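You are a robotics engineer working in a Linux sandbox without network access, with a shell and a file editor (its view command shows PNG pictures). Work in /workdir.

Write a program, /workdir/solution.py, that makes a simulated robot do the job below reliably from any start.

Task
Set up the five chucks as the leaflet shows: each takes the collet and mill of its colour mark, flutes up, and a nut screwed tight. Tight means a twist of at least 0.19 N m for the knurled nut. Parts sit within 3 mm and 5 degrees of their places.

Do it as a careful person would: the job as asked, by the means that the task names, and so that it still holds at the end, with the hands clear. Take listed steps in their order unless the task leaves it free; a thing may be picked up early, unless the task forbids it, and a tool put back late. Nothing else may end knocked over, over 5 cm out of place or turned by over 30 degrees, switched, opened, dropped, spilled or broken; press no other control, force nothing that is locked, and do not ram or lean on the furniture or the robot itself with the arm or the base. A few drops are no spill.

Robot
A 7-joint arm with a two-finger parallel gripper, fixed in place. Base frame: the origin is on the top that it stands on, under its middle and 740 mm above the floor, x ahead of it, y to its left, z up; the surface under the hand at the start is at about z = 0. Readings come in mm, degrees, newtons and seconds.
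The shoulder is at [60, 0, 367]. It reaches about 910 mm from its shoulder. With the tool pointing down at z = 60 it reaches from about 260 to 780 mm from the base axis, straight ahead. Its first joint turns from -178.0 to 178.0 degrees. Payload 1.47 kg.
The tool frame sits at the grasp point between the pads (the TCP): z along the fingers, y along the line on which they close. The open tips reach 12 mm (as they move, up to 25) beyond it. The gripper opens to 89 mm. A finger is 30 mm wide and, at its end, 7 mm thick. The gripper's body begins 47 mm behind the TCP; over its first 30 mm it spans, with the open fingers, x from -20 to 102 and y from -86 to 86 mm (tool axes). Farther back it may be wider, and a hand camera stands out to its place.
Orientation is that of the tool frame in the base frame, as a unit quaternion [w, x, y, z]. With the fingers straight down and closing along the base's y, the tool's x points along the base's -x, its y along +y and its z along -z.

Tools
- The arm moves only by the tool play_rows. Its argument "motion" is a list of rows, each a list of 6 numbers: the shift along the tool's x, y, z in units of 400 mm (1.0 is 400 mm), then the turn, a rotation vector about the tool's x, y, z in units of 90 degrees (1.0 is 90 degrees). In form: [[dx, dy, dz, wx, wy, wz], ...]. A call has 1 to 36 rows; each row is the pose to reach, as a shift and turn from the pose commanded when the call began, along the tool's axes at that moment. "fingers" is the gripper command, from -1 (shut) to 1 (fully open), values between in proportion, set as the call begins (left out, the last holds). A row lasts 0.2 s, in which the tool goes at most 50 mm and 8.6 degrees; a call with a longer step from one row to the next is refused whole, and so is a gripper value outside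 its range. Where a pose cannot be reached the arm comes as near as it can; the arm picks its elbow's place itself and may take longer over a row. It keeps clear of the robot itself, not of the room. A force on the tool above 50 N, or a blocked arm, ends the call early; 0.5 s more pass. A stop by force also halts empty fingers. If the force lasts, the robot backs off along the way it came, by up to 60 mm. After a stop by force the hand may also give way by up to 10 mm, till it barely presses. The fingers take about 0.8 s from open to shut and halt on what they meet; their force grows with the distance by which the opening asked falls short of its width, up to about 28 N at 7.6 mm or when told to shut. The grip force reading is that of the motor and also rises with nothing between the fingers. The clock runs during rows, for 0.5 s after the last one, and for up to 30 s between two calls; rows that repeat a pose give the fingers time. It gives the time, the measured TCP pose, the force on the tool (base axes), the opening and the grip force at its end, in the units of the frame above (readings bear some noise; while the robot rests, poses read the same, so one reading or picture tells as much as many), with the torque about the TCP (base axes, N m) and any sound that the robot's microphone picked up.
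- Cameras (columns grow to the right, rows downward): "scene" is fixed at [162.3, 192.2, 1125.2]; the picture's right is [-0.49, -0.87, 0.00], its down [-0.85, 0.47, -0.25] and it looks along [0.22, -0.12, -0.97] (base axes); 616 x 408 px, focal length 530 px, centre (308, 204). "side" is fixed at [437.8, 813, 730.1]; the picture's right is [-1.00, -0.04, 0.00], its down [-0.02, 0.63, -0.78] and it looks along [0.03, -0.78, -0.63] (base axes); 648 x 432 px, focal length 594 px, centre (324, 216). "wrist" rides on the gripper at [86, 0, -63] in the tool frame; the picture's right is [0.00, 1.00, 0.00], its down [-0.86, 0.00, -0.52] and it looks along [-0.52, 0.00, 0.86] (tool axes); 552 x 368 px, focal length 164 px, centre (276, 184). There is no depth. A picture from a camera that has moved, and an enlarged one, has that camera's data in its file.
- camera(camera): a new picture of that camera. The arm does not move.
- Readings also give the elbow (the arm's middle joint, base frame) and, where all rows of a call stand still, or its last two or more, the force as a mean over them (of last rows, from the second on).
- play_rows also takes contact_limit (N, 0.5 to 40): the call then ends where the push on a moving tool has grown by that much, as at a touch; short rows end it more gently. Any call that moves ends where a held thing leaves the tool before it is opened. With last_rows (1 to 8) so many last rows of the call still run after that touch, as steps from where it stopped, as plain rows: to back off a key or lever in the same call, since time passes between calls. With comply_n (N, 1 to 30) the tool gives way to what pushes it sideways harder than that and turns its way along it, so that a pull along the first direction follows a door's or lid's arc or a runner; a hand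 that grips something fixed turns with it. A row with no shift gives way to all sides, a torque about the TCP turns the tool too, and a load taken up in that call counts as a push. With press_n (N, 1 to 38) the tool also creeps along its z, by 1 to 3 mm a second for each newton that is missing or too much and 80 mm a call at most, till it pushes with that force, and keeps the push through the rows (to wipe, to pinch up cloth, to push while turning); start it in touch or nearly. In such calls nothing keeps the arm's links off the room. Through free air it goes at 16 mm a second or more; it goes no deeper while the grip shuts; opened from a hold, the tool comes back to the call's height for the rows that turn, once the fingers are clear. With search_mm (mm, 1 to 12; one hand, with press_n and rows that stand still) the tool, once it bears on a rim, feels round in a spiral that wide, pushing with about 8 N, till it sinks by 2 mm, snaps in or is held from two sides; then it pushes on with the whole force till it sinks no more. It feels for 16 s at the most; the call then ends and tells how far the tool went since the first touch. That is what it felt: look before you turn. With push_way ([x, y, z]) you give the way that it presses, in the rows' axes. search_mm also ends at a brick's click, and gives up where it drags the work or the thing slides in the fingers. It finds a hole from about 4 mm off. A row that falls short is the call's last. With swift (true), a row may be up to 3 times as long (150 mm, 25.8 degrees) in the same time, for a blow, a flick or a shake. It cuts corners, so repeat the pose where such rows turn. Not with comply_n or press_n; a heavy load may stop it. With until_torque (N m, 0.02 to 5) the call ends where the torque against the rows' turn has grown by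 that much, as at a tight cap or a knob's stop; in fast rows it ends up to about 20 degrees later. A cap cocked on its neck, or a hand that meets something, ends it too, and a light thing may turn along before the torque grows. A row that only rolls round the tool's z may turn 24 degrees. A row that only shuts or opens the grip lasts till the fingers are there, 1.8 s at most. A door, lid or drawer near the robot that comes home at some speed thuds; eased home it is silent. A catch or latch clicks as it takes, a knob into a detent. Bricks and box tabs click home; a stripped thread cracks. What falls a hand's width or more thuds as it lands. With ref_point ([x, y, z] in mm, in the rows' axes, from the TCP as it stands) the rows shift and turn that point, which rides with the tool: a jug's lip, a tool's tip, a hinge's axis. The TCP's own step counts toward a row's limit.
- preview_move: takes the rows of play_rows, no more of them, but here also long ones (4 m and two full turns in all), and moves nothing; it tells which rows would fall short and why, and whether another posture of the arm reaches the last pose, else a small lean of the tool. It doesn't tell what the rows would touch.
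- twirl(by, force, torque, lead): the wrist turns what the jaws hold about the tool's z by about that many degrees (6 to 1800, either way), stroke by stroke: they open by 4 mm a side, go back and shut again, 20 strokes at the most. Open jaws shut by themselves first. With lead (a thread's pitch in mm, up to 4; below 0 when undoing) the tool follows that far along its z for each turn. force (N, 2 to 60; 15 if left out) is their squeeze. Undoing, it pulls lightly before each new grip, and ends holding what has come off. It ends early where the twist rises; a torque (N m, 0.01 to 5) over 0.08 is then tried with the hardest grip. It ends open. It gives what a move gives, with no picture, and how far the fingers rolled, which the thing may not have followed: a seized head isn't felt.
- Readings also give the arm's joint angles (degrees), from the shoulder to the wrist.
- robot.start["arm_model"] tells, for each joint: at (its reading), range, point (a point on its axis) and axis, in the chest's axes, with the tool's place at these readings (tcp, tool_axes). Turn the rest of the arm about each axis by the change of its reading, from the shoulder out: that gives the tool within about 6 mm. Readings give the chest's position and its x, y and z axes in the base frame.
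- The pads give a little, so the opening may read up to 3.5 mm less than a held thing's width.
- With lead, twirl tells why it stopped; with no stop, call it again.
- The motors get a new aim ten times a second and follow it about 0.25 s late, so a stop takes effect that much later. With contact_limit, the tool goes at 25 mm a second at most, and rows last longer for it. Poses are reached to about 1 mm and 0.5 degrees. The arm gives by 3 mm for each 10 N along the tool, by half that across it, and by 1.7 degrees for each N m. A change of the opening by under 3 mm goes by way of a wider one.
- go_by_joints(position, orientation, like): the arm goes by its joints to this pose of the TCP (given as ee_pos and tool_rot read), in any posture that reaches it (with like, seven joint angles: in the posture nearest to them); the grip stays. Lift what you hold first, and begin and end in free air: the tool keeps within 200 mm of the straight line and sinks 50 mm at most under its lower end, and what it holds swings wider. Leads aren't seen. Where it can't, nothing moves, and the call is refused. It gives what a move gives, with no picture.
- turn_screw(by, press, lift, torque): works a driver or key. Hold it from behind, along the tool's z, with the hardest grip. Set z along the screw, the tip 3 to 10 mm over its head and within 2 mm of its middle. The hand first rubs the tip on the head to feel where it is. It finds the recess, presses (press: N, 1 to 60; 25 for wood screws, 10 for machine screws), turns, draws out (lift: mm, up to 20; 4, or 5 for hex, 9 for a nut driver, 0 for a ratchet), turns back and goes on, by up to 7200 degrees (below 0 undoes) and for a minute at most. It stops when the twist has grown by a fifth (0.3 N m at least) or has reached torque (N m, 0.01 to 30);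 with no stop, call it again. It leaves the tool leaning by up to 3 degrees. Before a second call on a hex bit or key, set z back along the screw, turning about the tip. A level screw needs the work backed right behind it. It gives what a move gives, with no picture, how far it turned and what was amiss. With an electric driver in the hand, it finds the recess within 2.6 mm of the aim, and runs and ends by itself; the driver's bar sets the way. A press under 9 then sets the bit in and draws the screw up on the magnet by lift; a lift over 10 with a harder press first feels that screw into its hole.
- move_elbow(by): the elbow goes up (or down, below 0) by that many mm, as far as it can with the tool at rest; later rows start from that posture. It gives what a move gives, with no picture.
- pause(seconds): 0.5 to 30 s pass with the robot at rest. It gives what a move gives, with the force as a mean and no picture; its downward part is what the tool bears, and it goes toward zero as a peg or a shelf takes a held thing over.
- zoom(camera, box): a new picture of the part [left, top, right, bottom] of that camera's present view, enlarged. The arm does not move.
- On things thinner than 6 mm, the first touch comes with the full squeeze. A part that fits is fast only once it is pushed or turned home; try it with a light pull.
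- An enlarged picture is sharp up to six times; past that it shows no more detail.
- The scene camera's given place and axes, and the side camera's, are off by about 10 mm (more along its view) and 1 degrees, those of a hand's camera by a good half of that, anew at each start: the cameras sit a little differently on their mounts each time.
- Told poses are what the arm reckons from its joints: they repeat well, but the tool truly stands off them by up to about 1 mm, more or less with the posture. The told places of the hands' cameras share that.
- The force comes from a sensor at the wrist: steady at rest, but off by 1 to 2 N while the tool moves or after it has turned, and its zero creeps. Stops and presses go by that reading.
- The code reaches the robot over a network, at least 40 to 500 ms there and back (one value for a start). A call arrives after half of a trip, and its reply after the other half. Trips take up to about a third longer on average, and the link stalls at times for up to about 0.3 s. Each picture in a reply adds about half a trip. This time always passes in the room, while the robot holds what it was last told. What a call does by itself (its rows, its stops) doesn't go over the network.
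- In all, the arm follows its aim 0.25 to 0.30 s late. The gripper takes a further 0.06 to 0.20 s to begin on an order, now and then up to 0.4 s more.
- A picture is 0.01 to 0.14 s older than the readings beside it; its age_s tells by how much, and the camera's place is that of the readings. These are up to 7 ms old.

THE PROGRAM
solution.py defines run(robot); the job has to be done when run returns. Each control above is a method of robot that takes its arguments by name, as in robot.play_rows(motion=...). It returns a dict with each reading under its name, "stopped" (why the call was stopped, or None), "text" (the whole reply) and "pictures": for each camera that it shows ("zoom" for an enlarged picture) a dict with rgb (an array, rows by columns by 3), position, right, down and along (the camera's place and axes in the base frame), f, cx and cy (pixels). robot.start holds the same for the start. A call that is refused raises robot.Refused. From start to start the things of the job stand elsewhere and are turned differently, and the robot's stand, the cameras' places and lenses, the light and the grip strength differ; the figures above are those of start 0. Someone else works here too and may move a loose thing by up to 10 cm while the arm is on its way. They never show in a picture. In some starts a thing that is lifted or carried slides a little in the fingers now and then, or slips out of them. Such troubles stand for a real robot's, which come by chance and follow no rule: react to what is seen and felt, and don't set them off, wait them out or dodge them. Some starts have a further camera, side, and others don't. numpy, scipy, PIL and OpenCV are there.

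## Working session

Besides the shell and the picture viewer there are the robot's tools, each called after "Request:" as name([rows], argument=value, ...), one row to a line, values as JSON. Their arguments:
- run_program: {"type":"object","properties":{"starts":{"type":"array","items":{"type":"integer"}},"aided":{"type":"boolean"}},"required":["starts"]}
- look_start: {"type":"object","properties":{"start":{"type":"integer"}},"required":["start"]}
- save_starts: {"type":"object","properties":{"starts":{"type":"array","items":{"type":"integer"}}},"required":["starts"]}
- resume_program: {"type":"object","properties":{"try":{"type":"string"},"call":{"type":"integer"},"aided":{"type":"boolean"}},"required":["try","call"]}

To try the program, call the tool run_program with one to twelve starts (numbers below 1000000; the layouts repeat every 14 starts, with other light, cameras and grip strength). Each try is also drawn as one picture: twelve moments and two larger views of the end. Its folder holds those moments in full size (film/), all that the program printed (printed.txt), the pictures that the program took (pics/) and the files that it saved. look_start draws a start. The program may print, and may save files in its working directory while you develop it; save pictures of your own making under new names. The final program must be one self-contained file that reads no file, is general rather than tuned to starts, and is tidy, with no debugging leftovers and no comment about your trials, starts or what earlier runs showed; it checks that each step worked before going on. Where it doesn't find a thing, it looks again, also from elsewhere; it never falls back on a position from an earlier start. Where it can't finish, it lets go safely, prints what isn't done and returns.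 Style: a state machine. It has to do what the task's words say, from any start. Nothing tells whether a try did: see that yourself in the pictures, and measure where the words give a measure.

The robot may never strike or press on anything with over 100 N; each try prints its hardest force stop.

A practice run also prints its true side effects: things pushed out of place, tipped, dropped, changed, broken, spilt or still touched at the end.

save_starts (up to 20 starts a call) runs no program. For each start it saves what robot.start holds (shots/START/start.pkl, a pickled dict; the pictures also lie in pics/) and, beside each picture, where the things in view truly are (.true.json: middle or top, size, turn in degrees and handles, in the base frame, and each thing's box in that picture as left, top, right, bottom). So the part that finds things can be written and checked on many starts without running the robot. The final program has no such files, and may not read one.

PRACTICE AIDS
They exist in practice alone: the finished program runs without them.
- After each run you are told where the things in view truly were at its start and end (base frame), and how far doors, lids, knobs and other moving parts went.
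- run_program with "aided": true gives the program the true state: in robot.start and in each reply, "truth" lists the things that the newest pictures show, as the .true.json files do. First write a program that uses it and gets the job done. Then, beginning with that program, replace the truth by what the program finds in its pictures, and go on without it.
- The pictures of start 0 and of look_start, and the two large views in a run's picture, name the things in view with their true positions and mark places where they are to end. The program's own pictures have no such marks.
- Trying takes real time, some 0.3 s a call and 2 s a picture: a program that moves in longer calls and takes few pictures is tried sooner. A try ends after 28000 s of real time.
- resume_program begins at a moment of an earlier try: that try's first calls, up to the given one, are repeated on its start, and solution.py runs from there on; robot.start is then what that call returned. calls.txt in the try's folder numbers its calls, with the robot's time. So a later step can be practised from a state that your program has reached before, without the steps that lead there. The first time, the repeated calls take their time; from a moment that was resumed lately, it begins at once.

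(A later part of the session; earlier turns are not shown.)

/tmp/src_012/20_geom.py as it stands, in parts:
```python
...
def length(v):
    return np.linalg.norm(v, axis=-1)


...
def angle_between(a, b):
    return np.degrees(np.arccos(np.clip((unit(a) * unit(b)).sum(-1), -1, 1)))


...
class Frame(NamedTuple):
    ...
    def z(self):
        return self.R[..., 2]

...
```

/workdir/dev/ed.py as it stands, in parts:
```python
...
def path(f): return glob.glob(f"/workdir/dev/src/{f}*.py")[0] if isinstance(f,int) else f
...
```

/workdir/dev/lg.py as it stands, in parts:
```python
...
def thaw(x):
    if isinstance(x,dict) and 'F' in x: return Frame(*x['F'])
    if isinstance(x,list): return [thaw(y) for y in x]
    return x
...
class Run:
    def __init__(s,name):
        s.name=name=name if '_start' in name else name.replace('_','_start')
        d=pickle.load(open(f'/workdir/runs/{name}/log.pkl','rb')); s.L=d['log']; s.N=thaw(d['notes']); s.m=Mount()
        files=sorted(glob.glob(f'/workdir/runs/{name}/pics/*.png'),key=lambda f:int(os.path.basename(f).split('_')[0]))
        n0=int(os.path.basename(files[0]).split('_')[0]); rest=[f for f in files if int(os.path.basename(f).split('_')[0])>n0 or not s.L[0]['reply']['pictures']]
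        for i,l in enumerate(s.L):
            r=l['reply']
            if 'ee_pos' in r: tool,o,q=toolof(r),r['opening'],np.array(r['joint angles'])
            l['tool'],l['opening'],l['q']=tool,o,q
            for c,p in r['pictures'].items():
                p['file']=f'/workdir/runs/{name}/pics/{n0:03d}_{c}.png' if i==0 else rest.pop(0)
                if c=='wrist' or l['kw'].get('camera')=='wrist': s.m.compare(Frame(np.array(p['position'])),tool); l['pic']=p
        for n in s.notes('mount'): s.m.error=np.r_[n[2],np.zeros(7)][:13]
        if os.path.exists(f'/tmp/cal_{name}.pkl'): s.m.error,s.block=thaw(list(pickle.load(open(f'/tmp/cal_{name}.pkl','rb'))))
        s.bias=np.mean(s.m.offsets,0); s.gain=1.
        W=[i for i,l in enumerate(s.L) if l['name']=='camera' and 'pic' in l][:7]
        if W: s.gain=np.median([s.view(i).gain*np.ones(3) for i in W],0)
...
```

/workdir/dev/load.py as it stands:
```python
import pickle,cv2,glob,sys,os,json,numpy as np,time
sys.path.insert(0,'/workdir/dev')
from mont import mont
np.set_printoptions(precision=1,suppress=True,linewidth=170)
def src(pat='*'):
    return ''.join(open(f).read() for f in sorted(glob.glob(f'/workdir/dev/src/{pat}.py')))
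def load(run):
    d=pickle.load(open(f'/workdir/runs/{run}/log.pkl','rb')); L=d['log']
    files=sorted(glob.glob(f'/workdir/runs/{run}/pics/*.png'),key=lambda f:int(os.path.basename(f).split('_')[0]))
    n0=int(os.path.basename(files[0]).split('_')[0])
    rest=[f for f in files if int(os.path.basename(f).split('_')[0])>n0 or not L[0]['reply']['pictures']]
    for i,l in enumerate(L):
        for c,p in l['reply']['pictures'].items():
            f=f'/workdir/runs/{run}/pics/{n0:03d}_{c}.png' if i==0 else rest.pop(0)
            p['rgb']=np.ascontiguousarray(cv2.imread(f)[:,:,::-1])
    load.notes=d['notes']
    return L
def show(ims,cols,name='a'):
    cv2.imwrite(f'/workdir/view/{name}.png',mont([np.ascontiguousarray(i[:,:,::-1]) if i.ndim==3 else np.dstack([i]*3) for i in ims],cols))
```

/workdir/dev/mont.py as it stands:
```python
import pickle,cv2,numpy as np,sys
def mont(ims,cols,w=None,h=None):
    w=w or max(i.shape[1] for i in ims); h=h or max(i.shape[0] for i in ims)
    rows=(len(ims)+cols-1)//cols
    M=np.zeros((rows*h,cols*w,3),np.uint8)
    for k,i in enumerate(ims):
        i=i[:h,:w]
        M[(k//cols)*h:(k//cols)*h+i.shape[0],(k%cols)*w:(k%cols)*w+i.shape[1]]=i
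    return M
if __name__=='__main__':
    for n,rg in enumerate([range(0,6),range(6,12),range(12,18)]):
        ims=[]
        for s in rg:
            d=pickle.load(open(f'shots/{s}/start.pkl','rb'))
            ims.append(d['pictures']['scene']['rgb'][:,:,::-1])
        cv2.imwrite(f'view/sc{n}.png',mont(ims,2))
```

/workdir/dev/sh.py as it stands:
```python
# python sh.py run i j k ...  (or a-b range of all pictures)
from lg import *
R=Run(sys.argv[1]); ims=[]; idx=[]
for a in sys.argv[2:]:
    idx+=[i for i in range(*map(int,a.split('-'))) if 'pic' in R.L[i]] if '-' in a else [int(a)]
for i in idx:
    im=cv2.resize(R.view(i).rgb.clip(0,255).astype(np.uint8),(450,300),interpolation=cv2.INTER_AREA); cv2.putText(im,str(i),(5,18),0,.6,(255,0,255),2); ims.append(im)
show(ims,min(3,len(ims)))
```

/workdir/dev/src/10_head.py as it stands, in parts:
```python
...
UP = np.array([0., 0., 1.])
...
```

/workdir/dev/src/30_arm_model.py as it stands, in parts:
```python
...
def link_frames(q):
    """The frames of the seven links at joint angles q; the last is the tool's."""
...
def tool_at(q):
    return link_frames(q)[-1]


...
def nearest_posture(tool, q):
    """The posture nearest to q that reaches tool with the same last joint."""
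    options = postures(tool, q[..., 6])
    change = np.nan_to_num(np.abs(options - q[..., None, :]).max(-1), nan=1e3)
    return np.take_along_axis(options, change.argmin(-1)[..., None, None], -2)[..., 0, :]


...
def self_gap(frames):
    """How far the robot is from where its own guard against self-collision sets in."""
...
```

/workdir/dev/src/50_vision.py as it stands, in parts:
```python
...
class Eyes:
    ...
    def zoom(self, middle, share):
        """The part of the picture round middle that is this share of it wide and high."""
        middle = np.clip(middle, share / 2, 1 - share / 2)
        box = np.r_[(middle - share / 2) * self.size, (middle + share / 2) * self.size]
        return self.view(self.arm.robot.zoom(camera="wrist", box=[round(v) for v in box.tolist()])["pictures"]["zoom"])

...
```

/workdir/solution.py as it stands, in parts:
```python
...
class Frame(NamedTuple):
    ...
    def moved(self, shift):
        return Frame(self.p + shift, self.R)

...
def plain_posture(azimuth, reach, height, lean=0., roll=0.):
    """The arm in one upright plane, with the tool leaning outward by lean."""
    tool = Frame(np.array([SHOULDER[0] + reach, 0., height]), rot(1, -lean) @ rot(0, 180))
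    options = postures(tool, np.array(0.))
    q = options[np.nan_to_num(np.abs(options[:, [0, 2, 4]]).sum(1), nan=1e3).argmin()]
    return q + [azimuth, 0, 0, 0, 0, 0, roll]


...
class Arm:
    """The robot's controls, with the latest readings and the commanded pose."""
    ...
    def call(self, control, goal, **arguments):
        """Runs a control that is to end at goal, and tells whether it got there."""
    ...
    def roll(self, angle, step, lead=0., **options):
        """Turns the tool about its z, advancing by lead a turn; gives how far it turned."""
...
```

```bash
cd /workdir/dev; python trc.py 014_135 660 1370 zzz examine,option | grep -v ' 0\.[0-6][0-9] 0 \[' | cut -c1-100| head -30; python lg.py 014_135 887 893 | cut -c1-200;  python lg.py 014_135 1396 1406 | cut -c1-330; python sh.py 014_135 665-672 888 1042 1224
```

```text
672 examine nut yellow [203.1, -207.1, 10.5]/6 0.82 0 [197, -212, 38] 3
722 examine nut yellow [40.8, -328.9, 0.2]/0 1.16 0 [30, -325, 10] 3
728 examine nut green [40.8, -329.0, 0.2]/0 1.12 0 [41, -329, 12] 3
750 examine nut green [203.4, -207.2, 11.0]/5 0.88 0 [206, -208, 19] 3
815 option 0 0 0 False 0.36
862 option -20 0 0 True 23.18
862 option -30 0 0 True 21.99
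884 examine nut white [151.1, -196.9, 7.8]/0 1.12 0 [177, -221, 38] 3
884 option 0 0 0 False 9.20
903 examine nut white [151.0, -197.1, 8.1]/0 0.94 0 [151, -197, 19] 3
959 examine nut green [151.1, -197.2, 7.9]/0 0.90 0 [131, -212, 10] 3
1038 option 0 0 0 False 9.45
1057 examine nut green [151.1, -197.2, 7.9]/0 0.99 0 [151, -196, 19] 3
1057 option 0 0 0 False 9.36
1075 examine nut green [151.1, -197.2, 7.8]/0 0.91 0 [151, -197, 19] 3
1134 examine nut green [151.1, -197.0, 8.2]/0 1.09 0 [177, -240, 85] 3
1140 examine nut white [151.2, -197.2, 8.3]/0 0.98 0 [151, -197, 19] 3
1219 option 0 0 0 False 9.23
1239 examine nut green [151.0, -197.0, 7.9]/0 0.99 0 [151, -197, 19] 3
1239 option 0 0 0 False 9.51
1257 examine nut green [151.0, -197.1, 8.1]/0 0.96 0 [151, -196, 19] 3
1257 option 0 0 0 False 9.27
1275 examine nut green [151.1, -197.2, 8.2]/0 0.98 0 [151, -197, 19] 3
1275 option 0 0 0 False 9.40
1292 examine nut green [197.8, -209.5, 7.9]/0 0.87 0 [151, -197, 19] 3
1341 examine nut green [145.7, -196.8, 7.7]/0 0.97 0 [131, -212, 10] 3
1347 examine nut white [197.7, -209.6, 8.0]/0 0.91 0 [151, -197, 19] 3
1367 examine nut white [197.9, -209.6, 7.8]/0 0.93 0 [200, -211, 19] 3
1367 option 0 0 0 False 5.52
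887 go_by_joints {'like': [12.9, 20.3, -67.4, 162.5, 64.4, 20.8, -4.0]} ->  [150.9, -257.1, 79.8] F [-1.5, -0.7, -0.3] o 65.7 [ 12.  19. -66. 163.  63.  19.  -4.]
888 zoom {'box': [230, 187, 357, 271]} -> 
  # ['state', 'GRASP', 'nut of the white chuck']
889 play_rows {'m': (1, [-0.1, -0.2, 0.0, -0.0, 0.0, 0.0])} ->  [150.9, -257.1, 79.8] F [-1.5, -0.7, -0.1] o 65.7 [ 12.  19. -66. 163.  63.  19.  -3.]
890 play_rows {'contact_limit': 5, 'm': (2, [-55.7, 22.4, 25.0, 0.0, 0.0, 0.0])} ->  [150.7, -197.3, 55.3] F [-0.1, 0.0, 0.2] o 65.7 [  8.  19. -49. 167.  90.  14. -18.]
891 play_rows {'contact_limit': 5, 'm': (1, [0.0, -0.0, 14.0, 0.0, 0.0, 0.0])} ->  [150.3, -197.4, 54.0] F [-0.9, 0.4, 1.2] o 65.7 [  7.  19. -49. 167.  91.  14. -18.] stopped in row 1: the force on t
  # ['trouble', 'GRASP', 'the hand met something on its way to the nut of the white chuck']
  # ['state', 'RECOVER', 'nut of the white chuck']
892 pause {'seconds': 0.5} ->  [151.5, -196.7, 54.2] F [0.1, 0.1, 0.3] o 65.7 [  8.  19. -49. 167.  90.  14. -18.]
1396 play_rows {'contact_limit': 4, 'm': (3, [-0.0, -0.0, 83.0, -0.0, -0.0, -0.0])} ->  [232.2, -86.6, 125.8] F [-0.2, 0.1, -1.5] o 53.7 [ 20. -62. -77. 178. -76.  63.  56.]
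1397 play_rows {'contact_limit': 4, 'm': (7, [-0.0, -0.0, 10.0, 0.0, 0.0, 0.0])} ->  [232.0, -85.3, 117.7] F [1.0, 0.6, -5.3] o 53.7 [ 22. -60. -80. 178. -79.  60.  57.] stopped in row 7: the force on the tool changed by as much as was asked; the commanded pos
1398 play_rows {'fingers': 0.4414414414414416, 'm': (1, [0.0, 0.0, 0.0, 0.0, 0.0, 0.0])} ->  [232.4, -86.3, 117.8] F [-0.1, 0.1, -0.2] o 64.5 [ 22. -60. -80. 178. -79.  60.  57.]
  # ['state', 'TIGHTEN', 'nut of the white chuck']
1399 play_rows {'contact_limit': 8, 'm': (1, [0.8, -0.1, -0.2, -0.0, -0.1, -0.1])} ->  [233.0, -86.9, 117.6] F [-0.1, 0.1, 0.2] o 64.5 [ 22. -60. -81. 178. -79.  60.  57.]
1400 play_rows {'fingers': -1.0, 'm': (1, [0.0, 0.0, 0.0, 0.0, 0.0, 0.0])} ->  [233.4, -86.4, 117.7] F [0.2, -0.1, 0.6] o 53.7 [ 22. -60. -80. 178. -79.  60.  58.]
1401 play_rows {'until_torque': 0.2, 'm': (11, [0.0, 0.0, 1.0, 0.0, 0.0, 240.0])} ->  [231.5, -85.8, 117.5] F [-9.0, -0.4, 3.0] o 53.7 [  7. -34. -57. 180. -57.  35. 176.] out of reach, approached as far as the arm can: row 7 (row 7: the arm would meet the robot
1402 play_rows {'m': (1, [0.0, 0.0, 0.0, 0.0, 0.0, 3.0])} ->  [231.5, -85.8, 117.6] F [-8.9, -0.3, 3.3] o 53.7 [  7. -34. -57. 180. -57.  35. 176.] out of reach, approached as far as the arm can: row 1 (row 1: the arm would meet the robot
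1403 play_rows {'m': (1, [0.0, 0.0, 0.0, 0.0, 0.0, 3.0])} ->  [231.5, -85.8, 117.6] F [-8.4, -0.5, 2.8] o 53.7 [  7. -34. -57. 180. -57.  35. 176.] out of reach, approached as far as the arm can: row 1 (row 1: the arm would meet the robot
1404 play_rows {'m': (1, [0.0, 0.0, 0.0, 0.0, 0.0, 3.0])} ->  [231.5, -85.8, 117.6] F [-8.6, -0.5, 2.4] o 53.7 [  8. -34. -57. 180. -57.  35. 176.] out of reach, approached as far as the arm can: row 1 (row 1: the arm would meet the robot
1405 play_rows {'m': (1, [0.0, 0.0, 0.0, 0.0, 0.0, 3.0])} ->  [231.5, -85.8, 117.6] F [-8.8, -0.2, 3.2] o 53.7 [  8. -34. -57. 180. -57.  35. 176.] out of reach, approached as far as the arm can: row 1 (row 1: the arm would meet the robot
```

View /workdir/view/a.png

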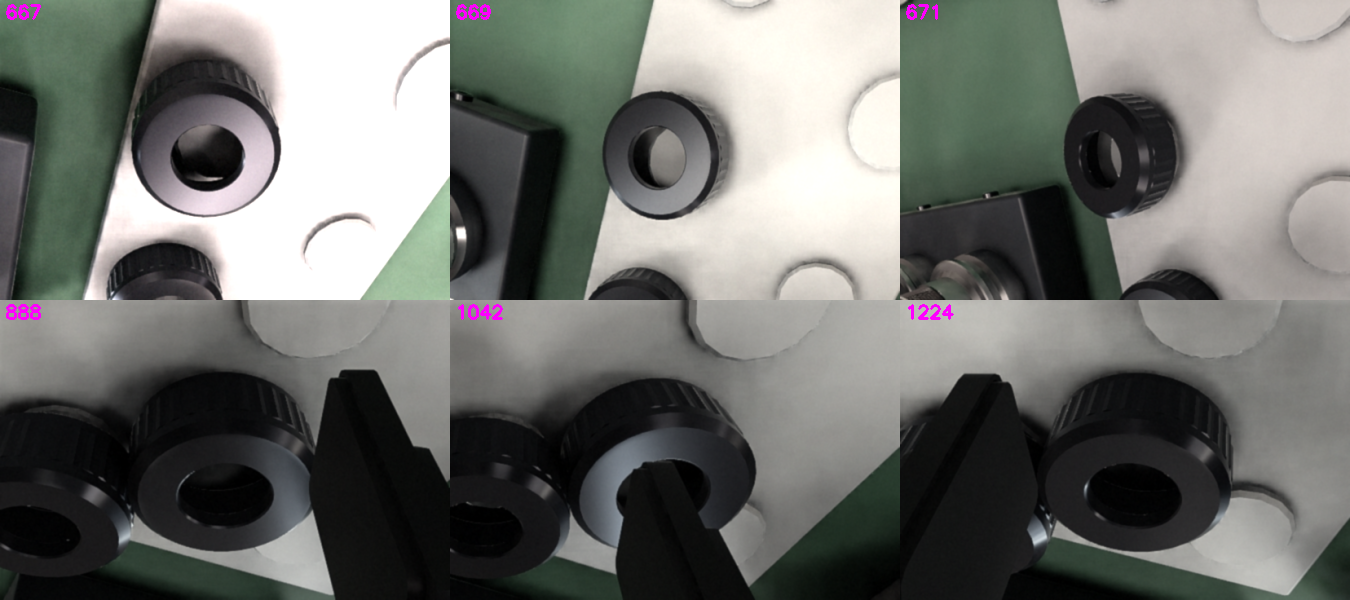

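```bash
cd /workdir/dev; cat > n1.py <<'E'
from lg import *
for s,col in (('014_137','white'),('014_131','red'),('014_135','white'),('013_122','white'),('013_124','white')):
    X=pickle.load(open(f'/workdir/runs/{s.replace("_","_start")}/log.pkl','rb')); N=thaw(X['notes']); L=X['log']
    i=[n[0] for n in N if n[1:3]==['state','INSERT'] and n[3]==f'nut of the {col} chuck'][-1]
    pl=[n for n in N if n[1]=='place' and n[0]<=i][-1][2]
    j=[n[0] for n in N if n[1]=='tight' and n[0]>i][0]
    print(s,'plan',round(pl[0],1),np.round(pl[2]),nearest_posture(pl[1][-1],np.array(pl[2])).round(),pl[3],'calls',j-i,'oor',sum('out of reach' in l['reply'].get('text','') for l in L[i:j]))
    last=None;k=0
    for l in L[i:j]:
        if 'joint angles' in l['reply']:
            q=np.array(l['reply']['joint angles'])
            if (last is None or np.abs(q-last).max()>15) and k<6: print('   ',q.round(),l['reply']['force']); last=q; k+=1
E
python n1.py; python lg.py 014_131 690 695 | cut -c1-300
```

```text
014_137 plan 11.4 [  34.  -23.  -51.  153.  154.  -45. -130.] [  84.  -11. -106.  156.  153.  -23. -130.] 240 calls 36 oor 0
    [   7.  -15.  -32.  152.  168.  -42. -148.] [0.5, 0.4, -2.0]
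    [  70.  -24.  -85.  160.  130.  -32. -102.] [-0.6, -0.6, -1.8]
    [ 113.   -6. -141.  154.  171.  -22.   87.] [-3.0, -0.2, 4.4]
    [ 74. -36. -87. 163. 114. -40. -87.] [0.1, -0.4, -0.2]
    [ 107.   -6. -134.  154.  168.  -22.   91.] [-1.7, 2.5, 4.6]
    [ 74. -42. -87. 164. 109. -45. -83.] [0.0, -0.4, -0.3]
014_131 plan 11.1 [ -92.  -23.   51.  153. -154.  -45. -110.] [-143.  -11.  106.  156. -153.  -23. -110.] 240 calls 33 oor 0
    [ -88.  -22.   49.  153. -156.  -44. -108.] [-0.8, 0.1, -1.4]
    [-136.   -9.  101.  155. -158.  -24. -104.] [0.4, 0.2, -1.5]
    [-132.  -58.   88.  166. -101.  -60.   76.] [1.9, -2.1, 0.3]
    [-141.  -12.  103.  157. -150.  -24. -115.] [0.0, -0.3, 0.2]
    [-133.  -58.   88.  166. -100.  -60.   75.] [3.7, -2.3, -0.3]
    [-142.  -13.  103.  156. -148.  -24. -116.] [0.1, 0.0, -0.3]
014_135 plan 12.2 [  36.  -23.  -49.  154.  155.  -45. -134.] [  87.  -10. -104.  157.  153.  -23. -134.] 240 calls 354 oor 303
    [-39. -58.  17. 178.  16.  59.  -0.] [0.1, 0.0, -1.8]
    [ 20. -62. -77. 178. -76.  63.  56.] [-0.2, 0.1, -1.5]
    [  7. -34. -57. 180. -57.  35. 176.] [-9.0, -0.4, 3.0]
    [ 22. -60. -81. 178. -79.  61. -54.] [-0.6, -0.1, -0.3]
    [ 20. -50. -76. 178. -74.  51.  55.] [0.7, -0.1, 0.3]
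    [  7. -34. -57. 180. -58.  34. 175.] [-9.5, 0.4, 3.3]
013_122 plan 9.5 [  25.  -70.  -57.  169.  -54.   76. -144.] [  26.  -37.  -74.  173.  -66.   39. -144.] 240 calls 36 oor 0
    [  23.  -68.  -57.  169.  -53.   74. -144.] [-0.6, 0.4, -1.4]
    [  29.  -54.  -80.  172.  -74.   56. -139.] [-0.3, 0.0, -1.2]
    [ 12. -24. -55. 176. -48.  27.  85.] [-4.0, -5.5, 5.0]
    [  32.  -52.  -83.  172.  -76.   54. -138.] [0.1, -0.1, 0.0]
    [ 13. -23. -57. 175. -48.  26.  85.] [-4.2, -6.5, 3.2]
    [  32.  -52.  -84.  172.  -77.   54. -138.] [-0.2, -0.4, 0.2]
013_124 plan 10.1 [  43.  -73.  -59.  169.  -56.   79. -139.] [  44.  -40.  -76.  173.  -69.   42. -139.] 240 calls 32 oor 0
    [  42.  -71.  -58.  169.  -55.   77. -140.] [-0.4, 3.6, -3.9]
    [  47.  -58.  -81.  172.  -76.   60. -135.] [-0.1, -0.1, -1.5]
    [ 35. -28. -64. 175. -56.  31.  94.] [-2.4, -3.2, 4.8]
    [  49.  -57.  -84.  172.  -79.   58. -134.] [0.2, -0.1, 0.2]
    [ 36. -28. -66. 174. -57.  31.  94.] [-3.7, -6.3, 6.3]
    [  49.  -57.  -84.  172.  -79.   58. -134.] [0.0, 0.0, -0.2]
690 play_rows {'m': (3, [27.8, -2.7, -30.4, -3.8, 8.9, -21.2])} ->  [147.7, -481.6, 169.5] F [0.3, 0.2, -1.8] o 54.0 [-74.  11.  -6. 140. -20.  11.  -9.]
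691 play_rows {'m': (3, [27.7, -4.8, -30.1, -4.2, 8.1, -21.7])} ->  [169.5, -489.0, 203.4] F [-0.3, 0.6, -2.1] o 54.0 [-73.   7.  -8. 143. -32.   3. -20.]
692 play_rows {'m': (3, [28.7, -7.8, -29.4, -4.1, 7.2, -22.1])} ->  [198.5, -480.4, 231.4] F [1.0, 1.4, -3.5] o 54.0 [-71.   4. -10. 145. -46.  -4. -29.]
693 play_rows {'m': (3, [31.4, -11.6, -28.1, -3.5, 6.5, -22.5])} ->  [228.3, -453.0, 249.9] F [2.0, 3.2, -6.7] o 54.0 [-71.  -0. -11. 149. -57. -11. -41.]
  # ['trouble', 'CARRY', 'a move through free air ended early']
  # ['state', 'RECOVER', 'nut of the red chuck']
694 pause {'seconds': 0.5} ->  [225.5, -461.5, 260.1] F [-1.2, -1.9, 0.9] o 54.0 [-71.  -1. -11. 148. -57. -11. -41.]
```

```bash
cd /workdir/dev; python lg.py 014_135 1376 1393 | sed 's/F \[[^]]*\] o [0-9.]*//;s/{.m.: ([^)]*)}//' | cut -c1-260; echo; python - <<'E'
from lg import *
for s in ('014_start137','014_start131','014_start128','013_start124'):
    X=pickle.load(open(f'/workdir/runs/{s}/log.pkl','rb')); L=X['log']
    for i,l in enumerate(L):
        if 'refused' in l['reply']: print(s[-3:],i,np.round(q),np.round(l['kw']['like']),l['reply']['refused'][:70])
        if 'joint angles' in l['reply']:
            q0=q if i else 0; q=np.array(l['reply']['joint angles'])
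            if 'like' in l['kw'] and np.abs(q-l['kw']['like'])[[1,3,4,5]].max()>25: print(s[-3:],i,'OFF',q0.round(),np.round(l['kw']['like']),q.round())
E
python lg.py 014_128 515 518 | cut -c1-300
```

```text
  # ['state', 'CARRY', 'nut of the white chuck']
1376 go_by_joints {'like': [-51.2, -9.5, 0.0, 156.1, -0.0, 8.4, -81.2]} ->  [329.5, -335.8, 229.7]  [-52.  -9.   1. 156.   0.   8. -81.]
1377 go_by_joints {'like': [-7.6, -16.4, -24.6, 155.0, 77.4, -18.1, -107.9]} -> it found no way there; nothing moved
1378 play_rows  ->  [350.2, -340.4, 252.7]  [-44. -10.  -4. 156.  12.   4. -85.]
1379 play_rows  ->  [362.8, -344.4, 273.8]  [-34. -12. -12. 156.  22.  -1. -87.]
1380 play_rows  ->  [367.9, -347.4, 290.0]  [-28. -13. -15. 157.  27.  -5. -85.]
1381 play_rows  ->  [364.5, -347.5, 298.6]  [-26. -15. -17. 158.  30.  -9. -81.]
1382 play_rows  ->  [355.9, -343.6, 300.5]  [-29. -16. -12. 160.  35. -12. -76.]
1383 play_rows  ->  [342.2, -333.9, 293.9]  [-38. -17.  -1. 162.  42. -12. -73.]
1384 go_by_joints {'like': [36.0, -23.2, -49.2, 153.8, 154.9, -44.6, -134.5]} -> it found no way there; nothing moved
1385 play_rows  ->  [335.6, -336.9, 302.7]  [-37. -19.  -2. 163.  43. -14. -70.]
1386 play_rows  ->  [324.0, -332.3, 301.2]  [-38. -19.   2. 163.  56. -15. -74.]
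1387 play_rows  ->  [309.4, -318.4, 289.5]  [-52. -21.  19. 164.  70. -11. -78.]
1388 play_rows  ->  [294.1, -294.7, 269.6]  [-75. -32.  44. 168.  67.   3. -64.]
1389 play_rows  ->  [278.0, -258.5, 247.5]  [-72. -40.  41. 174.  46.  13. -39.]
1390 play_rows  ->  [261.4, -210.3, 226.1]  [-56. -46.  24. 179.  16.  25. -13.]
1391 play_rows  ->  [246.8, -151.7, 211.9]  [-46. -53.  18. 180.  12.  42.  -4.]
1392 play_rows  ->  [232.7, -85.9, 208.8]  [-39. -58.  17. 178.  16.  59.  -0.]

137 135 [ 40.  -1. -30. 134.  69.   4.   9.] [ 54. -25. -69. 157. 141. -39. -31.] it found no way there; nothing moved
137 405 [ 25.  17.  -8. 106.  48.  20.   8.] [ 37. -15. -20. 144.  99. -22.   4.] it found no way there; nothing moved
137 838 [-100.    3.    3.  161.    0.   17.  -22.] [-33. -10. -24. 157.  77. -14. -76.] it found no way there; nothing moved
137 845 [ -76.   -8.   18.  151.  105.   -8. -101.] [  34.  -23.  -51.  153.  154.  -45. -130.] it found no way there; nothing moved
131 67 [ -6.   8.  -1. 145.   0.  27. -10.] [ 40. -14. -22. 158.  93. -23.  -3.] it found no way there; nothing moved
131 337 [-20.  12.   5. 141.  51.  49. -64.] [-15. -26.  21. 159. 122.  -7. -96.] it found no way there; nothing moved
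131 585 [27. 36.  1. 93. -0. 51.  2.] [ 49. -10. -38. 140.  74.  -6. -10.] it found no way there; nothing moved
131 591 [  7.  -7.   2. 138.  84.   0. -17.] [ 35. -21. -51. 153. 156. -43. -22.] it found no way there; nothing moved
131 688 [-77.  19.  -3. 135.   2.  26.  13.] [-100.   -8.   15.  150.  -95.  -25.  -49.] it found no way there; nothing moved
131 695 [-71.  -1. -11. 148. -57. -11. -41.] [ -77.  -27.    7.  163. -113.  -34.  -76.] it found no way there; nothing moved
131 927 [-27. -19.   0. 153.   0.  45. -14.] [-116.  -15.   49.  173.   34.   20.   12.] it found no way there; nothing moved
128 260 [ -9.  28.  12. 125. -57.  70. -26.] [ 20.  24. -28. 115. -27.  62. 130.] it found no way there; nothing moved
124 466 [ 20.  10.  44. 166. 132. -10. -76.] [  12.  -19.    0.  153.   -0.   46. -122.] it found no way there; nothing moved
515 play_rows {'m': (3, [0.0, 0.0, -60.0, 0.0, 0.0, 0.0])} ->  [265.2, -111.9, 105.3] F [0.0, 0.1, -1.9] o 54.0 [ 34. -32. -83. 170. -68.  34.   5.]
  # ['state', 'CARRY', 'nut of the red chuck']
516 go_by_joints {'like': [26.9, -29.9, -40.5, 169.9, -31.6, 38.0, 5.0]} ->  [313.3, -25.1, 165.4] F [0.2, 0.6, -0.3] o 0.0 [ 25. -29. -39. 170. -30.  38.   4.] stopped: the held thing left the tool; the commanded pose is now the measured one
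  # ['trouble', 'CARRY', 'a move by the joints ended early']
  # ['state', 'RECOVER', 'nut of the red chuck']
517 pause {'seconds': 0.5} ->  [313.3, -25.2, 165.5] F [0.1, 0.3, -0.3] o 0.0 [ 25. -29. -39. 170. -30.  38.   4.]
```

```bash
cd /workdir/dev; cat > g9.py <<'E'
from lg import *
G=[]
for d in sorted(glob.glob('/workdir/runs/0[01]*_start*')):
    if not os.path.exists(d+'/log.pkl'): continue
    try: L=pickle.load(open(d+'/log.pkl','rb'))['log']
    except Exception: continue
    for i,l in enumerate(L):
        r=l['reply']
        if 'like' in l['kw']: G.append((q,np.array(l['kw']['like']),np.array(r['joint angles']) if 'joint angles' in r else None,o))
        if 'joint angles' in r: q=np.array(r['joint angles']); o=r['opening']
pickle.dump(G,open('/tmp/gj.pkl','wb'))
def feat(a,b):
    qs=np.linspace(a,b,21); T=tool_at(qs); P=T.p
    stray=length(P-np.linspace(P[0],P[-1],21)).max(); sink=min(P[0,2],P[-1,2])-P[:,2].min()
    tilt=angle_between(-T.z,UP); 
    off=np.minimum(angle_between(T.z,T.z[0]),angle_between(T.z,T.z[-1])).max()
    return [stray,sink,tilt.max()-max(tilt[0],tilt[-1]),off,self_gap(link_frames(qs)).min(),qs[:,5].min(),np.abs(b-a)[:6].max()]
F=np.array([feat(a,b) for a,b,c,o in G]); ref=np.array([c is None for a,b,c,o in G])
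print(len(G),ref.sum()); print('stray sink tiltx off gap q6 dq'); print(np.percentile(F[~ref],[0,1,50,99,100],axis=0).round())
for g,f in zip(G,F):
    if g[2] is None: print('R',f.round().astype(int),g[0].round().astype(int),g[1].round().astype(int),round(g[3]))
k=0
for g,f in zip(G,F):
    if g[2] is not None and f[5]<-12 and k<22: k+=1; print('A',f.round().astype(int),g[0].round().astype(int),g[1].round().astype(int),int(np.abs(g[2]-g[1]).max()))
E
python g9.py | tr -s ' '
```

```text
5149 26
stray sink tiltx off gap q6 dq
[[ 0. 0. 0. 0. -53. -67. 0.]
 [ 0. 0. 0. 0. 9. -49. 5.]
 [ 28. 0. 0. 10. 65. 29. 45.]
 [133. 22. 5. 37. 133. 73. 122.]
 [141. 30. 17. 92. 139. 122. 200.]]
R [ 15 0 0 12 124 -32 32] [ -9 25 12 133 60 -4 32] [ -3 28 18 143 92 -32 22] 31
R [ 15 0 0 12 124 -32 31] [ -9 25 12 133 60 -4 32] [ -3 28 18 143 91 -32 22] 31
R [ 15 0 0 12 124 -32 31] [ -9 25 12 133 60 -4 32] [ -3 28 18 143 91 -32 22] 31
R [ 50 9 0 17 68 -37 49] [ 32 20 -90 147 -147 -37 12] [ 53 -7 -64 149 -98 6 -19] 54
R [125 11 5 12 68 -37 90] [ 32 20 -90 147 -147 -37 12] [ 59 -19 -41 154 -57 27 -53] 54
R [125 11 5 12 68 -37 90] [ 32 20 -90 147 -147 -37 12] [ 59 -19 -41 154 -57 27 -53] 54
R [ 68 0 0 25 80 -34 83] [ -15 10 -59 141 -165 -34 12] [-32 -6 -29 137 -83 7 6] 54
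R [17 0 0 29 56 77 51] [ 35 25 -7 102 8 93 3] [ 86 46 -24 101 -16 77 146] 12
R [133 0 22 22 8 -10 132] [ 20 10 44 166 132 -10 -76] [ 12 -19 0 153 0 46 -122] 54
R [ 14 0 0 8 125 62 39] [ -9 28 12 125 -57 70 -26] [ 20 24 -28 115 -27 62 130] 8
R [ 83 0 1 20 71 -23 93] [ -6 8 -1 145 0 27 -10] [ 40 -14 -22 158 93 -23 -3] 32
R [73 0 0 31 15 -7 71] [-20 12 5 141 51 49 -64] [-15 -26 21 159 122 -7 -96] 89
R [103 0 0 27 111 -6 75] [27 36 1 93 0 51 2] [ 49 -10 -38 140 74 -6 -10] 12
R [111 0 0 31 68 -43 72] [ 7 -7 2 138 84 0 -17] [ 35 -21 -51 153 156 -43 -22] 12
R [ 94 0 1 26 91 -25 97] [-77 19 -3 135 2 26 13] [-100 -8 15 150 -95 -25 -49] 54
R [ 52 0 5 16 16 -34 56] [-71 -1 -11 148 -57 -11 -41] [ -77 -27 7 163 -113 -34 -76] 54
R [38 0 2 2 19 20 88] [-27 -19 0 153 0 45 -14] [-116 -15 49 173 34 20 12] 66
R [102 0 1 27 53 -33 76] [ 24 23 -16 112 73 7 -37] [ 35 -11 -37 160 149 -33 -64] 32
R [ 43 0 1 16 98 -15 45] [ 22 18 0 105 42 24 -3] [ 31 -14 -5 142 87 -15 -4] 14
R [115 0 0 32 41 -43 73] [ 23 -14 3 144 83 -13 1] [ 35 -21 -49 154 156 -43 -6] 14
R [ 44 0 1 10 47 -18 77] [-52 -9 1 156 0 8 -81] [ -8 -16 -25 155 77 -18 -108] 54
R [ 87 0 2 23 26 -45 113] [-38 -17 -1 162 42 -12 -73] [ 36 -23 -49 154 155 -45 -134] 54
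R [122 0 1 29 56 -39 73] [ 40 -1 -30 134 69 4 9] [ 54 -25 -69 157 141 -39 -31] 31
R [ 57 0 6 18 106 -22 51] [ 25 17 -8 106 48 20 8] [ 37 -15 -20 144 99 -22 4] 14
R [ 49 0 0 17 59 -14 77] [-100 3 3 161 0 17 -22] [-33 -10 -24 157 77 -14 -76] 54
R [ 53 0 0 17 41 -45 110] [ -76 -8 18 151 105 -8 -101] [ 34 -23 -51 153 154 -45 -130] 54
A [ 67 0 0 7 133 -23 58] [ -55 8 1 136 -1 12 -114] [ -7 17 9 147 57 -23 -65] 0
A [ 49 19 0 14 62 -58 57] [ -6 17 8 147 58 -23 -65] [ 40 27 18 158 115 -58 -16] 0
A [ 12 0 0 15 60 -58 27] [ 40 27 18 158 114 -58 -16] [ 20 16 17 156 87 -31 -13] 0
A [ 13 0 0 9 78 -31 28] [ 21 16 16 156 87 -31 -13] [ -1 5 16 153 60 -5 -10] 6
A [128 8 0 41 26 -54 105] [-44 -17 36 148 -12 51 112] [ 7 35 -2 140 48 -54 -25] 1
A [ 46 4 0 15 118 -53 95] [ 9 35 -4 140 48 -53 -25] [-56 35 6 141 -47 -53 23] 1
A [ 50 2 0 18 118 -53 65] [-54 35 4 140 -47 -53 24] [-20 8 0 136 0 12 11] 1
A [ 53 20 0 29 32 -49 55] [-112 14 0 151 -50 -1 -48] [-124 29 -1 168 -105 -49 -24] 3
A [ 18 3 0 0 31 -54 49] [-120 28 -4 169 -104 -51 -24] [-90 30 18 166 -55 -54 -24] 1
A [106 20 0 24 14 -55 85] [-88 29 16 166 -56 -55 -23] [-69 -23 0 149 0 30 -14] 0
A [129 9 0 39 73 -51 104] [-34 -8 19 142 -22 53 118] [ 1 37 -3 134 48 -51 -28] 2
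A [ 49 0 1 16 117 -51 96] [ 3 38 -5 134 48 -50 -27] [-54 37 2 134 -48 -51 29] 1
A [ 6 0 0 0 117 -51 16] [-55 38 3 134 -48 -51 28] [-43 24 7 141 -32 -44 28] 0
A [ 48 0 0 29 127 -44 75] [-43 24 8 142 -31 -44 28] [-12 17 2 132 -1 31 32] 0
A [ 37 13 0 23 90 -61 62] [ 40 5 11 154 17 1 49] [ 55 32 -2 155 49 -61 -16] 0
A [ 49 11 0 15 91 -62 99] [ 56 31 -2 155 49 -61 -16] [-14 32 0 154 -50 -62 17] 0
A [ 79 23 0 30 102 -62 93] [-14 32 0 154 -50 -62 17] [ 14 17 1 131 -1 31 5] 0
A [ 44 11 0 16 70 -38 53] [ 42 -4 -59 150 -94 3 5] [ 31 20 -89 147 -146 -38 11] 2
A [ 9 0 1 1 62 -39 19] [ 31 21 -90 147 -145 -39 9] [ 38 24 -76 156 -126 -29 11] 0
A [ 10 0 0 1 61 -37 21] [ 37 23 -74 155 -128 -28 14] [ 31 18 -89 147 -149 -37 14] 2
A [ 7 5 1 2 65 -37 48] [ 32 20 -90 147 -147 -37 12] [ -16 10 -58 141 -165 -34 12] 1
A [ 75 0 0 30 45 -66 90] [-71 22 4 143 -50 -1 -51] [ -70 34 -27 143 -140 -66 15] 2
```

```bash
cd /workdir/dev; cat > g10.py <<'E'
from lg import *
G=[]
for d in sorted(glob.glob('/workdir/runs/0[01]*_start*')):
    if not os.path.exists(d+'/log.pkl'): continue
    L=pickle.load(open(d+'/log.pkl','rb'))['log']; f=1
    for i,l in enumerate(L):
        r=l['reply']; f=l['kw'].get('fingers',f)
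        if 'like' in l['kw']: G.append((q,np.array(l['kw']['like']),np.array(r['joint angles']) if 'joint angles' in r else None,f==-1 and o>3))
        if 'joint angles' in r: q=np.array(r['joint angles']); o=r['opening']
pickle.dump(G,open('/tmp/gj.pkl','wb'))
def feat(a,b):
    qs=np.linspace(a,b,21); T=tool_at(qs); g=T.R[:,2,:]; d=angle_between(g,g[0])
    return [d[-1],d.max(),d.max()-d[-1],angle_between(-T.z,UP)[0],angle_between(-T.z,UP)[-1]]
F=np.array([feat(a,b) for a,b,c,o in G]); ref=np.array([c is None for a,b,c,o in G]); H=np.array([g[3] for g in G])
print(H.sum()); print(np.percentile(F[~ref&H],[50,90,95,99,100],axis=0).round()); print(F[ref&H].round().astype(int).tolist()); print(np.sort(F[~ref&H,1])[-25:].round())
E
python g10.py
```

```text
Traceback (most recent call last):
  File "/workdir/dev/g10.py", line 5, in <module>
    L=pickle.load(open(d+'/log.pkl','rb'))['log']; f=1
      ~~~~~~~~~~~~~~~~~~~~~~~~~~~~~~~~~~~~^^^^^^^
TypeError: list indices must be integers or slices, not str
```

```bash
cd /workdir/dev; sed -i "s/    L=pickle.load(open(d+'\/log.pkl','rb'))\['log'\]; f=1/    L=pickle.load(open(d+'\/log.pkl','rb')); L=L['log'] if isinstance(L,dict) else L; f=1/" g10.py; python g10.py
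```

```text
Traceback (most recent call last):
  File "/workdir/dev/g10.py", line 7, in <module>
    r=l['reply']; f=l['kw'].get('fingers',f)
      ~^^^^^^^^^
KeyError: 'reply'
```

```bash
cd /workdir/dev; sed -i "s/if isinstance(L,dict) else L;/if isinstance(L,dict) else [];/" g10.py; python g10.py
```

```text
Traceback (most recent call last):
  File "/workdir/dev/g10.py", line 5, in <module>
    L=pickle.load(open(d+'/log.pkl','rb')); L=L['log'] if isinstance(L,dict) else []; f=1
EOFError: Ran out of input
```

```bash
cd /workdir/dev; sed -i "s/    if not os.path.exists(d+'\/log.pkl'): continue/    if not os.path.exists(d+'\/log.pkl') or os.path.getsize(d+'\/log.pkl')<999: continue/" g10.py; python g10.py || ls -la ../runs/*/log.pkl | head -30
```

```text
-rw-r--r-- 1 agent agent 12731545 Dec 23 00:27 ../runs/003_start0/log.pkl
-rw-r--r-- 1 agent agent 17454192 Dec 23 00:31 ../runs/005_start2/log.pkl
-rw-r--r-- 1 agent agent 14340594 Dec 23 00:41 ../runs/006_start7/log.pkl
-rw-r--r-- 1 agent agent    73673 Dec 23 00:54 ../runs/008_start0/log.pkl
-rw-r--r-- 1 agent agent    89662 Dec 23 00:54 ../runs/008_start1/log.pkl
-rw-r--r-- 1 agent agent    89641 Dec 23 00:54 ../runs/008_start10/log.pkl
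-rw-r--r-- 1 agent agent    73738 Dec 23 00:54 ../runs/008_start12/log.pkl
-rw-r--r-- 1 agent agent    73637 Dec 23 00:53 ../runs/008_start13/log.pkl
-rw-r--r-- 1 agent agent    73658 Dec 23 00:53 ../runs/008_start2/log.pkl
-rw-r--r-- 1 agent agent    86016 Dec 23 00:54 ../runs/008_start3/log.pkl
-rw-r--r-- 1 agent agent    77192 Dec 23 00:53 ../runs/008_start4/log.pkl
-rw-r--r-- 1 agent agent    89635 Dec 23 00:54 ../runs/008_start5/log.pkl
-rw-r--r-- 1 agent agent    77205 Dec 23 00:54 ../runs/008_start6/log.pkl
-rw-r--r-- 1 agent agent    72863 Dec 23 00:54 ../runs/008_start8/log.pkl
-rw-r--r-- 1 agent agent    86117 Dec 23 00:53 ../runs/008_start9/log.pkl
-rw-r--r-- 1 agent agent   786581 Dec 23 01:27 ../runs/009_start2/log.pkl
-rw-r--r-- 1 agent agent  1114651 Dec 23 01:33 ../runs/009_start7/log.pkl
-rw-r--r-- 1 agent agent   497430 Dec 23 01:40 ../runs/010_start13/log.pkl
-rw-r--r-- 1 agent agent  1890306 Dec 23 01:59 ../runs/010_start2/log.pkl
-rw-r--r-- 1 agent agent  1459322 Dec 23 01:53 ../runs/010_start3/log.pkl
-rw-r--r-- 1 agent agent  1670005 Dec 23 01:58 ../runs/010_start4/log.pkl
-rw-r--r-- 1 agent agent  1975952 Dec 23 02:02 ../runs/010_start7/log.pkl
-rw-r--r-- 1 agent agent  2397473 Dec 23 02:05 ../runs/010_start8/log.pkl
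-rw-r--r-- 1 agent agent  2222483 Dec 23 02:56 ../runs/011_start101/log.pkl
-rw-r--r-- 1 agent agent  2311908 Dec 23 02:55 ../runs/011_start102/log.pkl
-rw-r--r-- 1 agent agent  2325012 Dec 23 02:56 ../runs/011_start106/log.pkl
-rw-r--r-- 1 agent agent  2044820 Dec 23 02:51 ../runs/011_start111/log.pkl
-rw-r--r-- 1 agent agent  4012856 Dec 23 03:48 ../runs/012_start112/log.pkl
-rw-r--r-- 1 agent agent  4995735 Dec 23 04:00 ../runs/012_start113/log.pkl
-rw-r--r-- 1 agent agent  3756721 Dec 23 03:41 ../runs/012_start114/log.pklTraceback (most recent call last):
  File "/workdir/dev/g10.py", line 5, in <module>
    L=pickle.load(open(d+'/log.pkl','rb')); L=L['log'] if isinstance(L,dict) else []; f=1
EOFError: Ran out of input
```

```bash
cd /workdir/dev; sed -i "s/0\[01\]\*_start/01*_start/" g10.py; python g10.py 2>&1 | tail; df -h /workdir | tail -1; du -sh ../runs
```

```text
721
[[ 0.  1.  0.  0.  0.]
 [25. 25.  2. 30. 31.]
 [42. 42.  5. 38. 43.]
 [61. 62. 13. 60. 60.]
 [92. 92. 24. 67. 68.]]
[[21, 21, 0, 25, 25], [21, 21, 0, 25, 25], [21, 21, 0, 25, 25], [34, 34, 0, 0, 34], [26, 31, 5, 0, 26], [26, 31, 5, 0, 26], [47, 47, 0, 1, 47], [92, 92, 0, 40, 52], [0, 22, 22, 0, 0], [90, 91, 1, 52, 38], [38, 39, 1, 0, 38], [49, 49, 0, 0, 49], [49, 49, 0, 49, 0], [40, 41, 1, 0, 41], [41, 41, 0, 40, 39], [35, 35, 0, 43, 10], [18, 18, 0, 41, 53], [53, 53, 0, 53, 0], [30, 30, 0, 25, 44], [44, 44, 0, 44, 0], [46, 46, 0, 46, 0], [18, 18, 0, 44, 48], [37, 37, 0, 0, 37], [36, 36, 0, 36, 0]]
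[49. 49. 49. 50. 51. 52. 52. 52. 53. 53. 53. 56. 56. 59. 60. 60. 61. 62. 64. 65. 65. 69. 70. 73. 92.]
/dev/vda        252G  3.2G   79G   4% /
1.7G	../runs
```

```bash
cd /workdir/dev; sed -n 64,69p ../runs/014_start131/calls.txt; cat > probe.py <<'E'

def run(robot):
    np.set_printoptions(precision=0, suppress=True, linewidth=170)
    arm=Arm(robot)
    def go(q):
        q=np.array(q,float); t=tool_at(q)
        try: arm.call("go_by_joints",t,position=t.p.tolist(),orientation=np.roll(Rotation.from_matrix(t.R).as_quat(),1).tolist(),like=q.tolist()); return int(np.abs(arm.q-q).max())
        except NoWay as e: return 'X'
    a=arm.q.copy(); print(a,arm.opening)
    hi=plain_posture(0,400,380)
    for b in ([40,-14,-22,158,93,-23,-3],[35,-21,-51,153,156,-43,-22],[36,-23,-49,154,155,-45,-134]):
        b=np.array(b,float); b=nearest_posture(tool_at(b).moved(UP*60),b)
        print('goal',b,tool_at(b).p)
        out=[]
        for s in (1,.8,.6,.4,.2):
            r=go(hi); r2=go(hi+s*(b-hi)); out.append((s,r,r2))
        print(out)
        for n in (3,6,12):
            r=go(hi); print(n,r,[go(q) for q in np.linspace(hi,b,n+1)[1:]],'back',[go(q) for q in np.linspace(b,hi,n+1)[1:]])
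E
cat src/*.py probe.py > ../solution.py
```

```text
64 147.4 s play_rows
65 148.5 s play_rows
66 149.9 s play_rows
67 151.6 s play_rows
68 152.9 s play_rows
69 154.1 s play_rows
```

Request:
resume_program(try="014_start131", call=66)

```text
start 131: the program crashed; ended at 152 s after 1 calls; force stops 0; side effects: set collet red is still touched; picture: runs/015_start131/film.png
truly, at the start (base frame, mm): chuck setting block middle [348.0, 27.0, 46.0], turned 46.0 degrees; red-topped collet middle [451.0, -46.0, 20.0], turned 95.0 degrees; red-banded mill middle [595.0, 285.0, 47.0], turned -131.0 degrees; yellow-topped collet middle [297.0, 215.0, 20.0], turned 16.0 degrees; yellow-banded mill middle [764.0, 137.0, 41.0], turned -131.0 degrees; green-topped collet middle [868.0, 123.0, 20.0], turned -83.0 degrees; green-banded mill middle [680.0, 211.0, 51.0], turned -131.0 degrees; blue-topped collet middle [460.0, 324.0, 20.0], turned 136.0 degrees; blue-banded mill middle [638.0, 248.0, 43.0], turned -131.0 degrees; white-topped collet middle [627.0, 151.0, 25.0], turned -131.0 degrees; white-banded mill middle [722.0, 174.0, 48.0], turned -131.0 degrees; knurled nut middle [138.0, -152.0, 19.0], turned -135.0 degrees; knurled nut middle [111.0, -239.0, 19.0], turned -135.0 degrees; knurled nut middle [248.0, 156.0, 11.0], turned -56.0 degrees; knurled nut middle [135.0, -433.0, 11.0], turned 60.0 degrees; knurled nut middle [368.0, -410.0, 11.0], turned 120.0 degrees
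truly, at the end (base frame, mm): chuck setting block middle [348.0, 27.0, 46.0], turned 46.0 degrees; red-topped collet middle [460.0, 0.0, 348.0], turned 92.0 degrees; red-banded mill middle [595.0, 285.0, 47.0], turned -131.0 degrees; yellow-topped collet middle [297.0, 215.0, 20.0], turned 16.0 degrees; yellow-banded mill middle [764.0, 137.0, 41.0], turned -131.0 degrees; green-topped collet middle [868.0, 123.0, 20.0], turned -83.0 degrees; green-banded mill middle [680.0, 211.0, 51.0], turned -131.0 degrees; blue-topped collet middle [460.0, 324.0, 20.0], turned 136.0 degrees; blue-banded mill middle [638.0, 248.0, 43.0], turned -131.0 degrees; white-topped collet middle [627.0, 151.0, 25.0], turned -131.0 degrees; white-banded mill middle [722.0, 174.0, 48.0], turned -131.0 degrees; knurled nut middle [138.0, -152.0, 19.0], turned -135.0 degrees; knurled nut middle [111.0, -239.0, 19.0], turned -135.0 degrees; knurled nut middle [248.0, 156.0, 11.0], turned -56.0 degrees; knurled nut middle [135.0, -433.0, 11.0], turned 60.0 degrees; knurled nut middle [368.0, -410.0, 11.0], turned 120.0 degrees
[ -6.   8.  -1. 145.   0.  27. -10.] 31.6
goal [ nan  nan  nan 154.  nan  nan  -3.] [nan nan nan]
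  r = _umath_linalg.det(a, signature=signature)
Traceback (most recent call last):
  File "solution.py", line 2252, in run
    r=go(hi); r2=go(hi+s*(b-hi)); out.append((s,r,r2))
                 ~~^^^^^^^^^^^^^
  File "solution.py", line 2243, in go
    try: arm.call("go_by_joints",t,position=t.p.tolist(),orientation=np.roll(Rotation.from_matrix(t.R).as_quat(),1).tolist(),like=q.tolist()); return int(np.abs(arm.q-q).max())
                                                                             ~~~~~~~~~~~~~~~~~~~~^^^^^
  File "scipy/spatial/transform/_rotation.pyx", line 1159, in scipy.spatial.transform._rotation.Rotation.from_matrix
numpy.linalg.LinAlgError: SVD did not converge
```

```bash
cd /workdir/dev; sed -i 's/; b=nearest_posture(tool_at(b).moved(UP\*60),b)//' probe.py; cat src/*.py probe.py > ../solution.py
```

```text
(no output)
```

Request:
resume_program(try="014_start131", call=66)

```text
start 131: the program ran to its end; ended at 360 s after 165 calls; force stops 0; side effects: set collet red is still touched; picture: runs/016_start131/film.png
truly, at the start (base frame, mm): chuck setting block middle [348.0, 27.0, 46.0], turned 46.0 degrees; red-topped collet middle [451.0, -46.0, 20.0], turned 95.0 degrees; red-banded mill middle [595.0, 285.0, 47.0], turned -131.0 degrees; yellow-topped collet middle [297.0, 215.0, 20.0], turned 16.0 degrees; yellow-banded mill middle [764.0, 137.0, 41.0], turned -131.0 degrees; green-topped collet middle [868.0, 123.0, 20.0], turned -83.0 degrees; green-banded mill middle [680.0, 211.0, 51.0], turned -131.0 degrees; blue-topped collet middle [460.0, 324.0, 20.0], turned 136.0 degrees; blue-banded mill middle [638.0, 248.0, 43.0], turned -131.0 degrees; white-topped collet middle [627.0, 151.0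, 25.0], turned -131.0 degrees; white-banded mill middle [722.0, 174.0, 48.0], turned -131.0 degrees; knurled nut middle [138.0, -152.0, 19.0], turned -135.0 degrees; knurled nut middle [111.0, -239.0, 19.0], turned -135.0 degrees; knurled nut middle [248.0, 156.0, 11.0], turned -56.0 degrees; knurled nut middle [135.0, -433.0, 11.0], turned 60.0 degrees; knurled nut middle [368.0, -410.0, 11.0], turned 120.0 degrees
truly, at the end (base frame, mm): chuck setting block middle [348.0, 27.0, 46.0], turned 46.0 degrees; red-topped collet middle [454.0, -1.0, 348.0], turned 105.0 degrees; red-banded mill middle [595.0, 285.0, 47.0], turned -131.0 degrees; yellow-topped collet middle [297.0, 215.0, 20.0], turned 16.0 degrees; yellow-banded mill middle [764.0, 137.0, 41.0], turned -131.0 degrees; green-topped collet middle [868.0, 123.0, 20.0], turned -83.0 degrees; green-banded mill middle [680.0, 211.0, 51.0], turned -131.0 degrees; blue-topped collet middle [460.0, 324.0, 20.0], turned 136.0 degrees; blue-banded mill middle [638.0, 248.0, 43.0], turned -131.0 degrees; white-topped collet middle [627.0, 151.0, 25.0], turned -131.0 degrees; white-banded mill middle [722.0, 174.0, 48.0], turned -131.0 degrees; knurled nut middle [138.0, -152.0, 19.0], turned -135.0 degrees; knurled nut middle [111.0, -239.0, 19.0], turned -135.0 degrees; knurled nut middle [248.0, 156.0, 11.0], turned -56.0 degrees; knurled nut middle [135.0, -433.0, 11.0], turned 60.0 degrees; knurled nut middle [368.0, -410.0, 11.0], turned 120.0 degrees
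[ -6.   8.  -1. 145.   0.  27. -10.] 31.6
goal [ 40. -14. -22. 158.  93. -23.  -3.] [443. -36. 247.]
[(1, 2, 'X'), (0.8, 2, 'X'), (0.6, 2, 3), (0.4, 0, 1), (0.2, 0, 3)]
3 0 [0, 1, 'X'] back [1, 0, 0]
6 0 [2, 1, 1, 1, 2, 2] back [7, 0, 0, 2, 0, 0]
12 0 [1, 2, 0, 2, 0, 2, 3, 1, 2, 2, 3, 1] back [2, 2, 1, 1, 0, 1, 2, 1, 2, 0, 1, 3]
goal [ 35. -21. -51. 153. 156. -43. -22.] [235. -93. 204.]
[(1, 3, 'X'), (0.8, 3, 'X'), (0.6, 3, 'X'), (0.4, 3, 0), (0.2, 1, 2)]
3 1 [1, 'X', 'X'] back ['X', 1, 0]
6 0 [2, 0, 1, 1, 1, 1] back [1, 0, 1, 0, 0, 0]
12 0 [1, 0, 2, 1, 0, 0, 2, 2, 1, 0, 0, 0] back [0, 2, 1, 1, 1, 1, 0, 1, 0, 1, 0, 1]
goal [  36.  -23.  -49.  154.  155.  -45. -134.] [230. -85. 208.]
[(1, 1, 'X'), (0.8, 1, 'X'), (0.6, 1, 'X'), (0.4, 1, 0), (0.2, 0, 1)]
3 0 [0, 'X', 'X'] back ['X', 0, 0]
6 0 [1, 2, 0, 4, 1, 2] back [2, 4, 0, 1, 1, 2]
12 2 [2, 1, 1, 0, 0, 0, 3, 3, 0, 2, 2, 2] back [0, 0, 1, 4, 1, 1, 0, 0, 1, 1, 1, 2]
```

```bash
cd /workdir/dev; python - <<'E'
from load import *
F=sorted(glob.glob('/workdir/runs/014_start127/pics/*zoom.png'))[-20:]
show([cv2.resize(cv2.imread(f)[:,:,::-1],(270,180),interpolation=cv2.INTER_AREA) for f in F],5)
E
```

```text
(no output)
```

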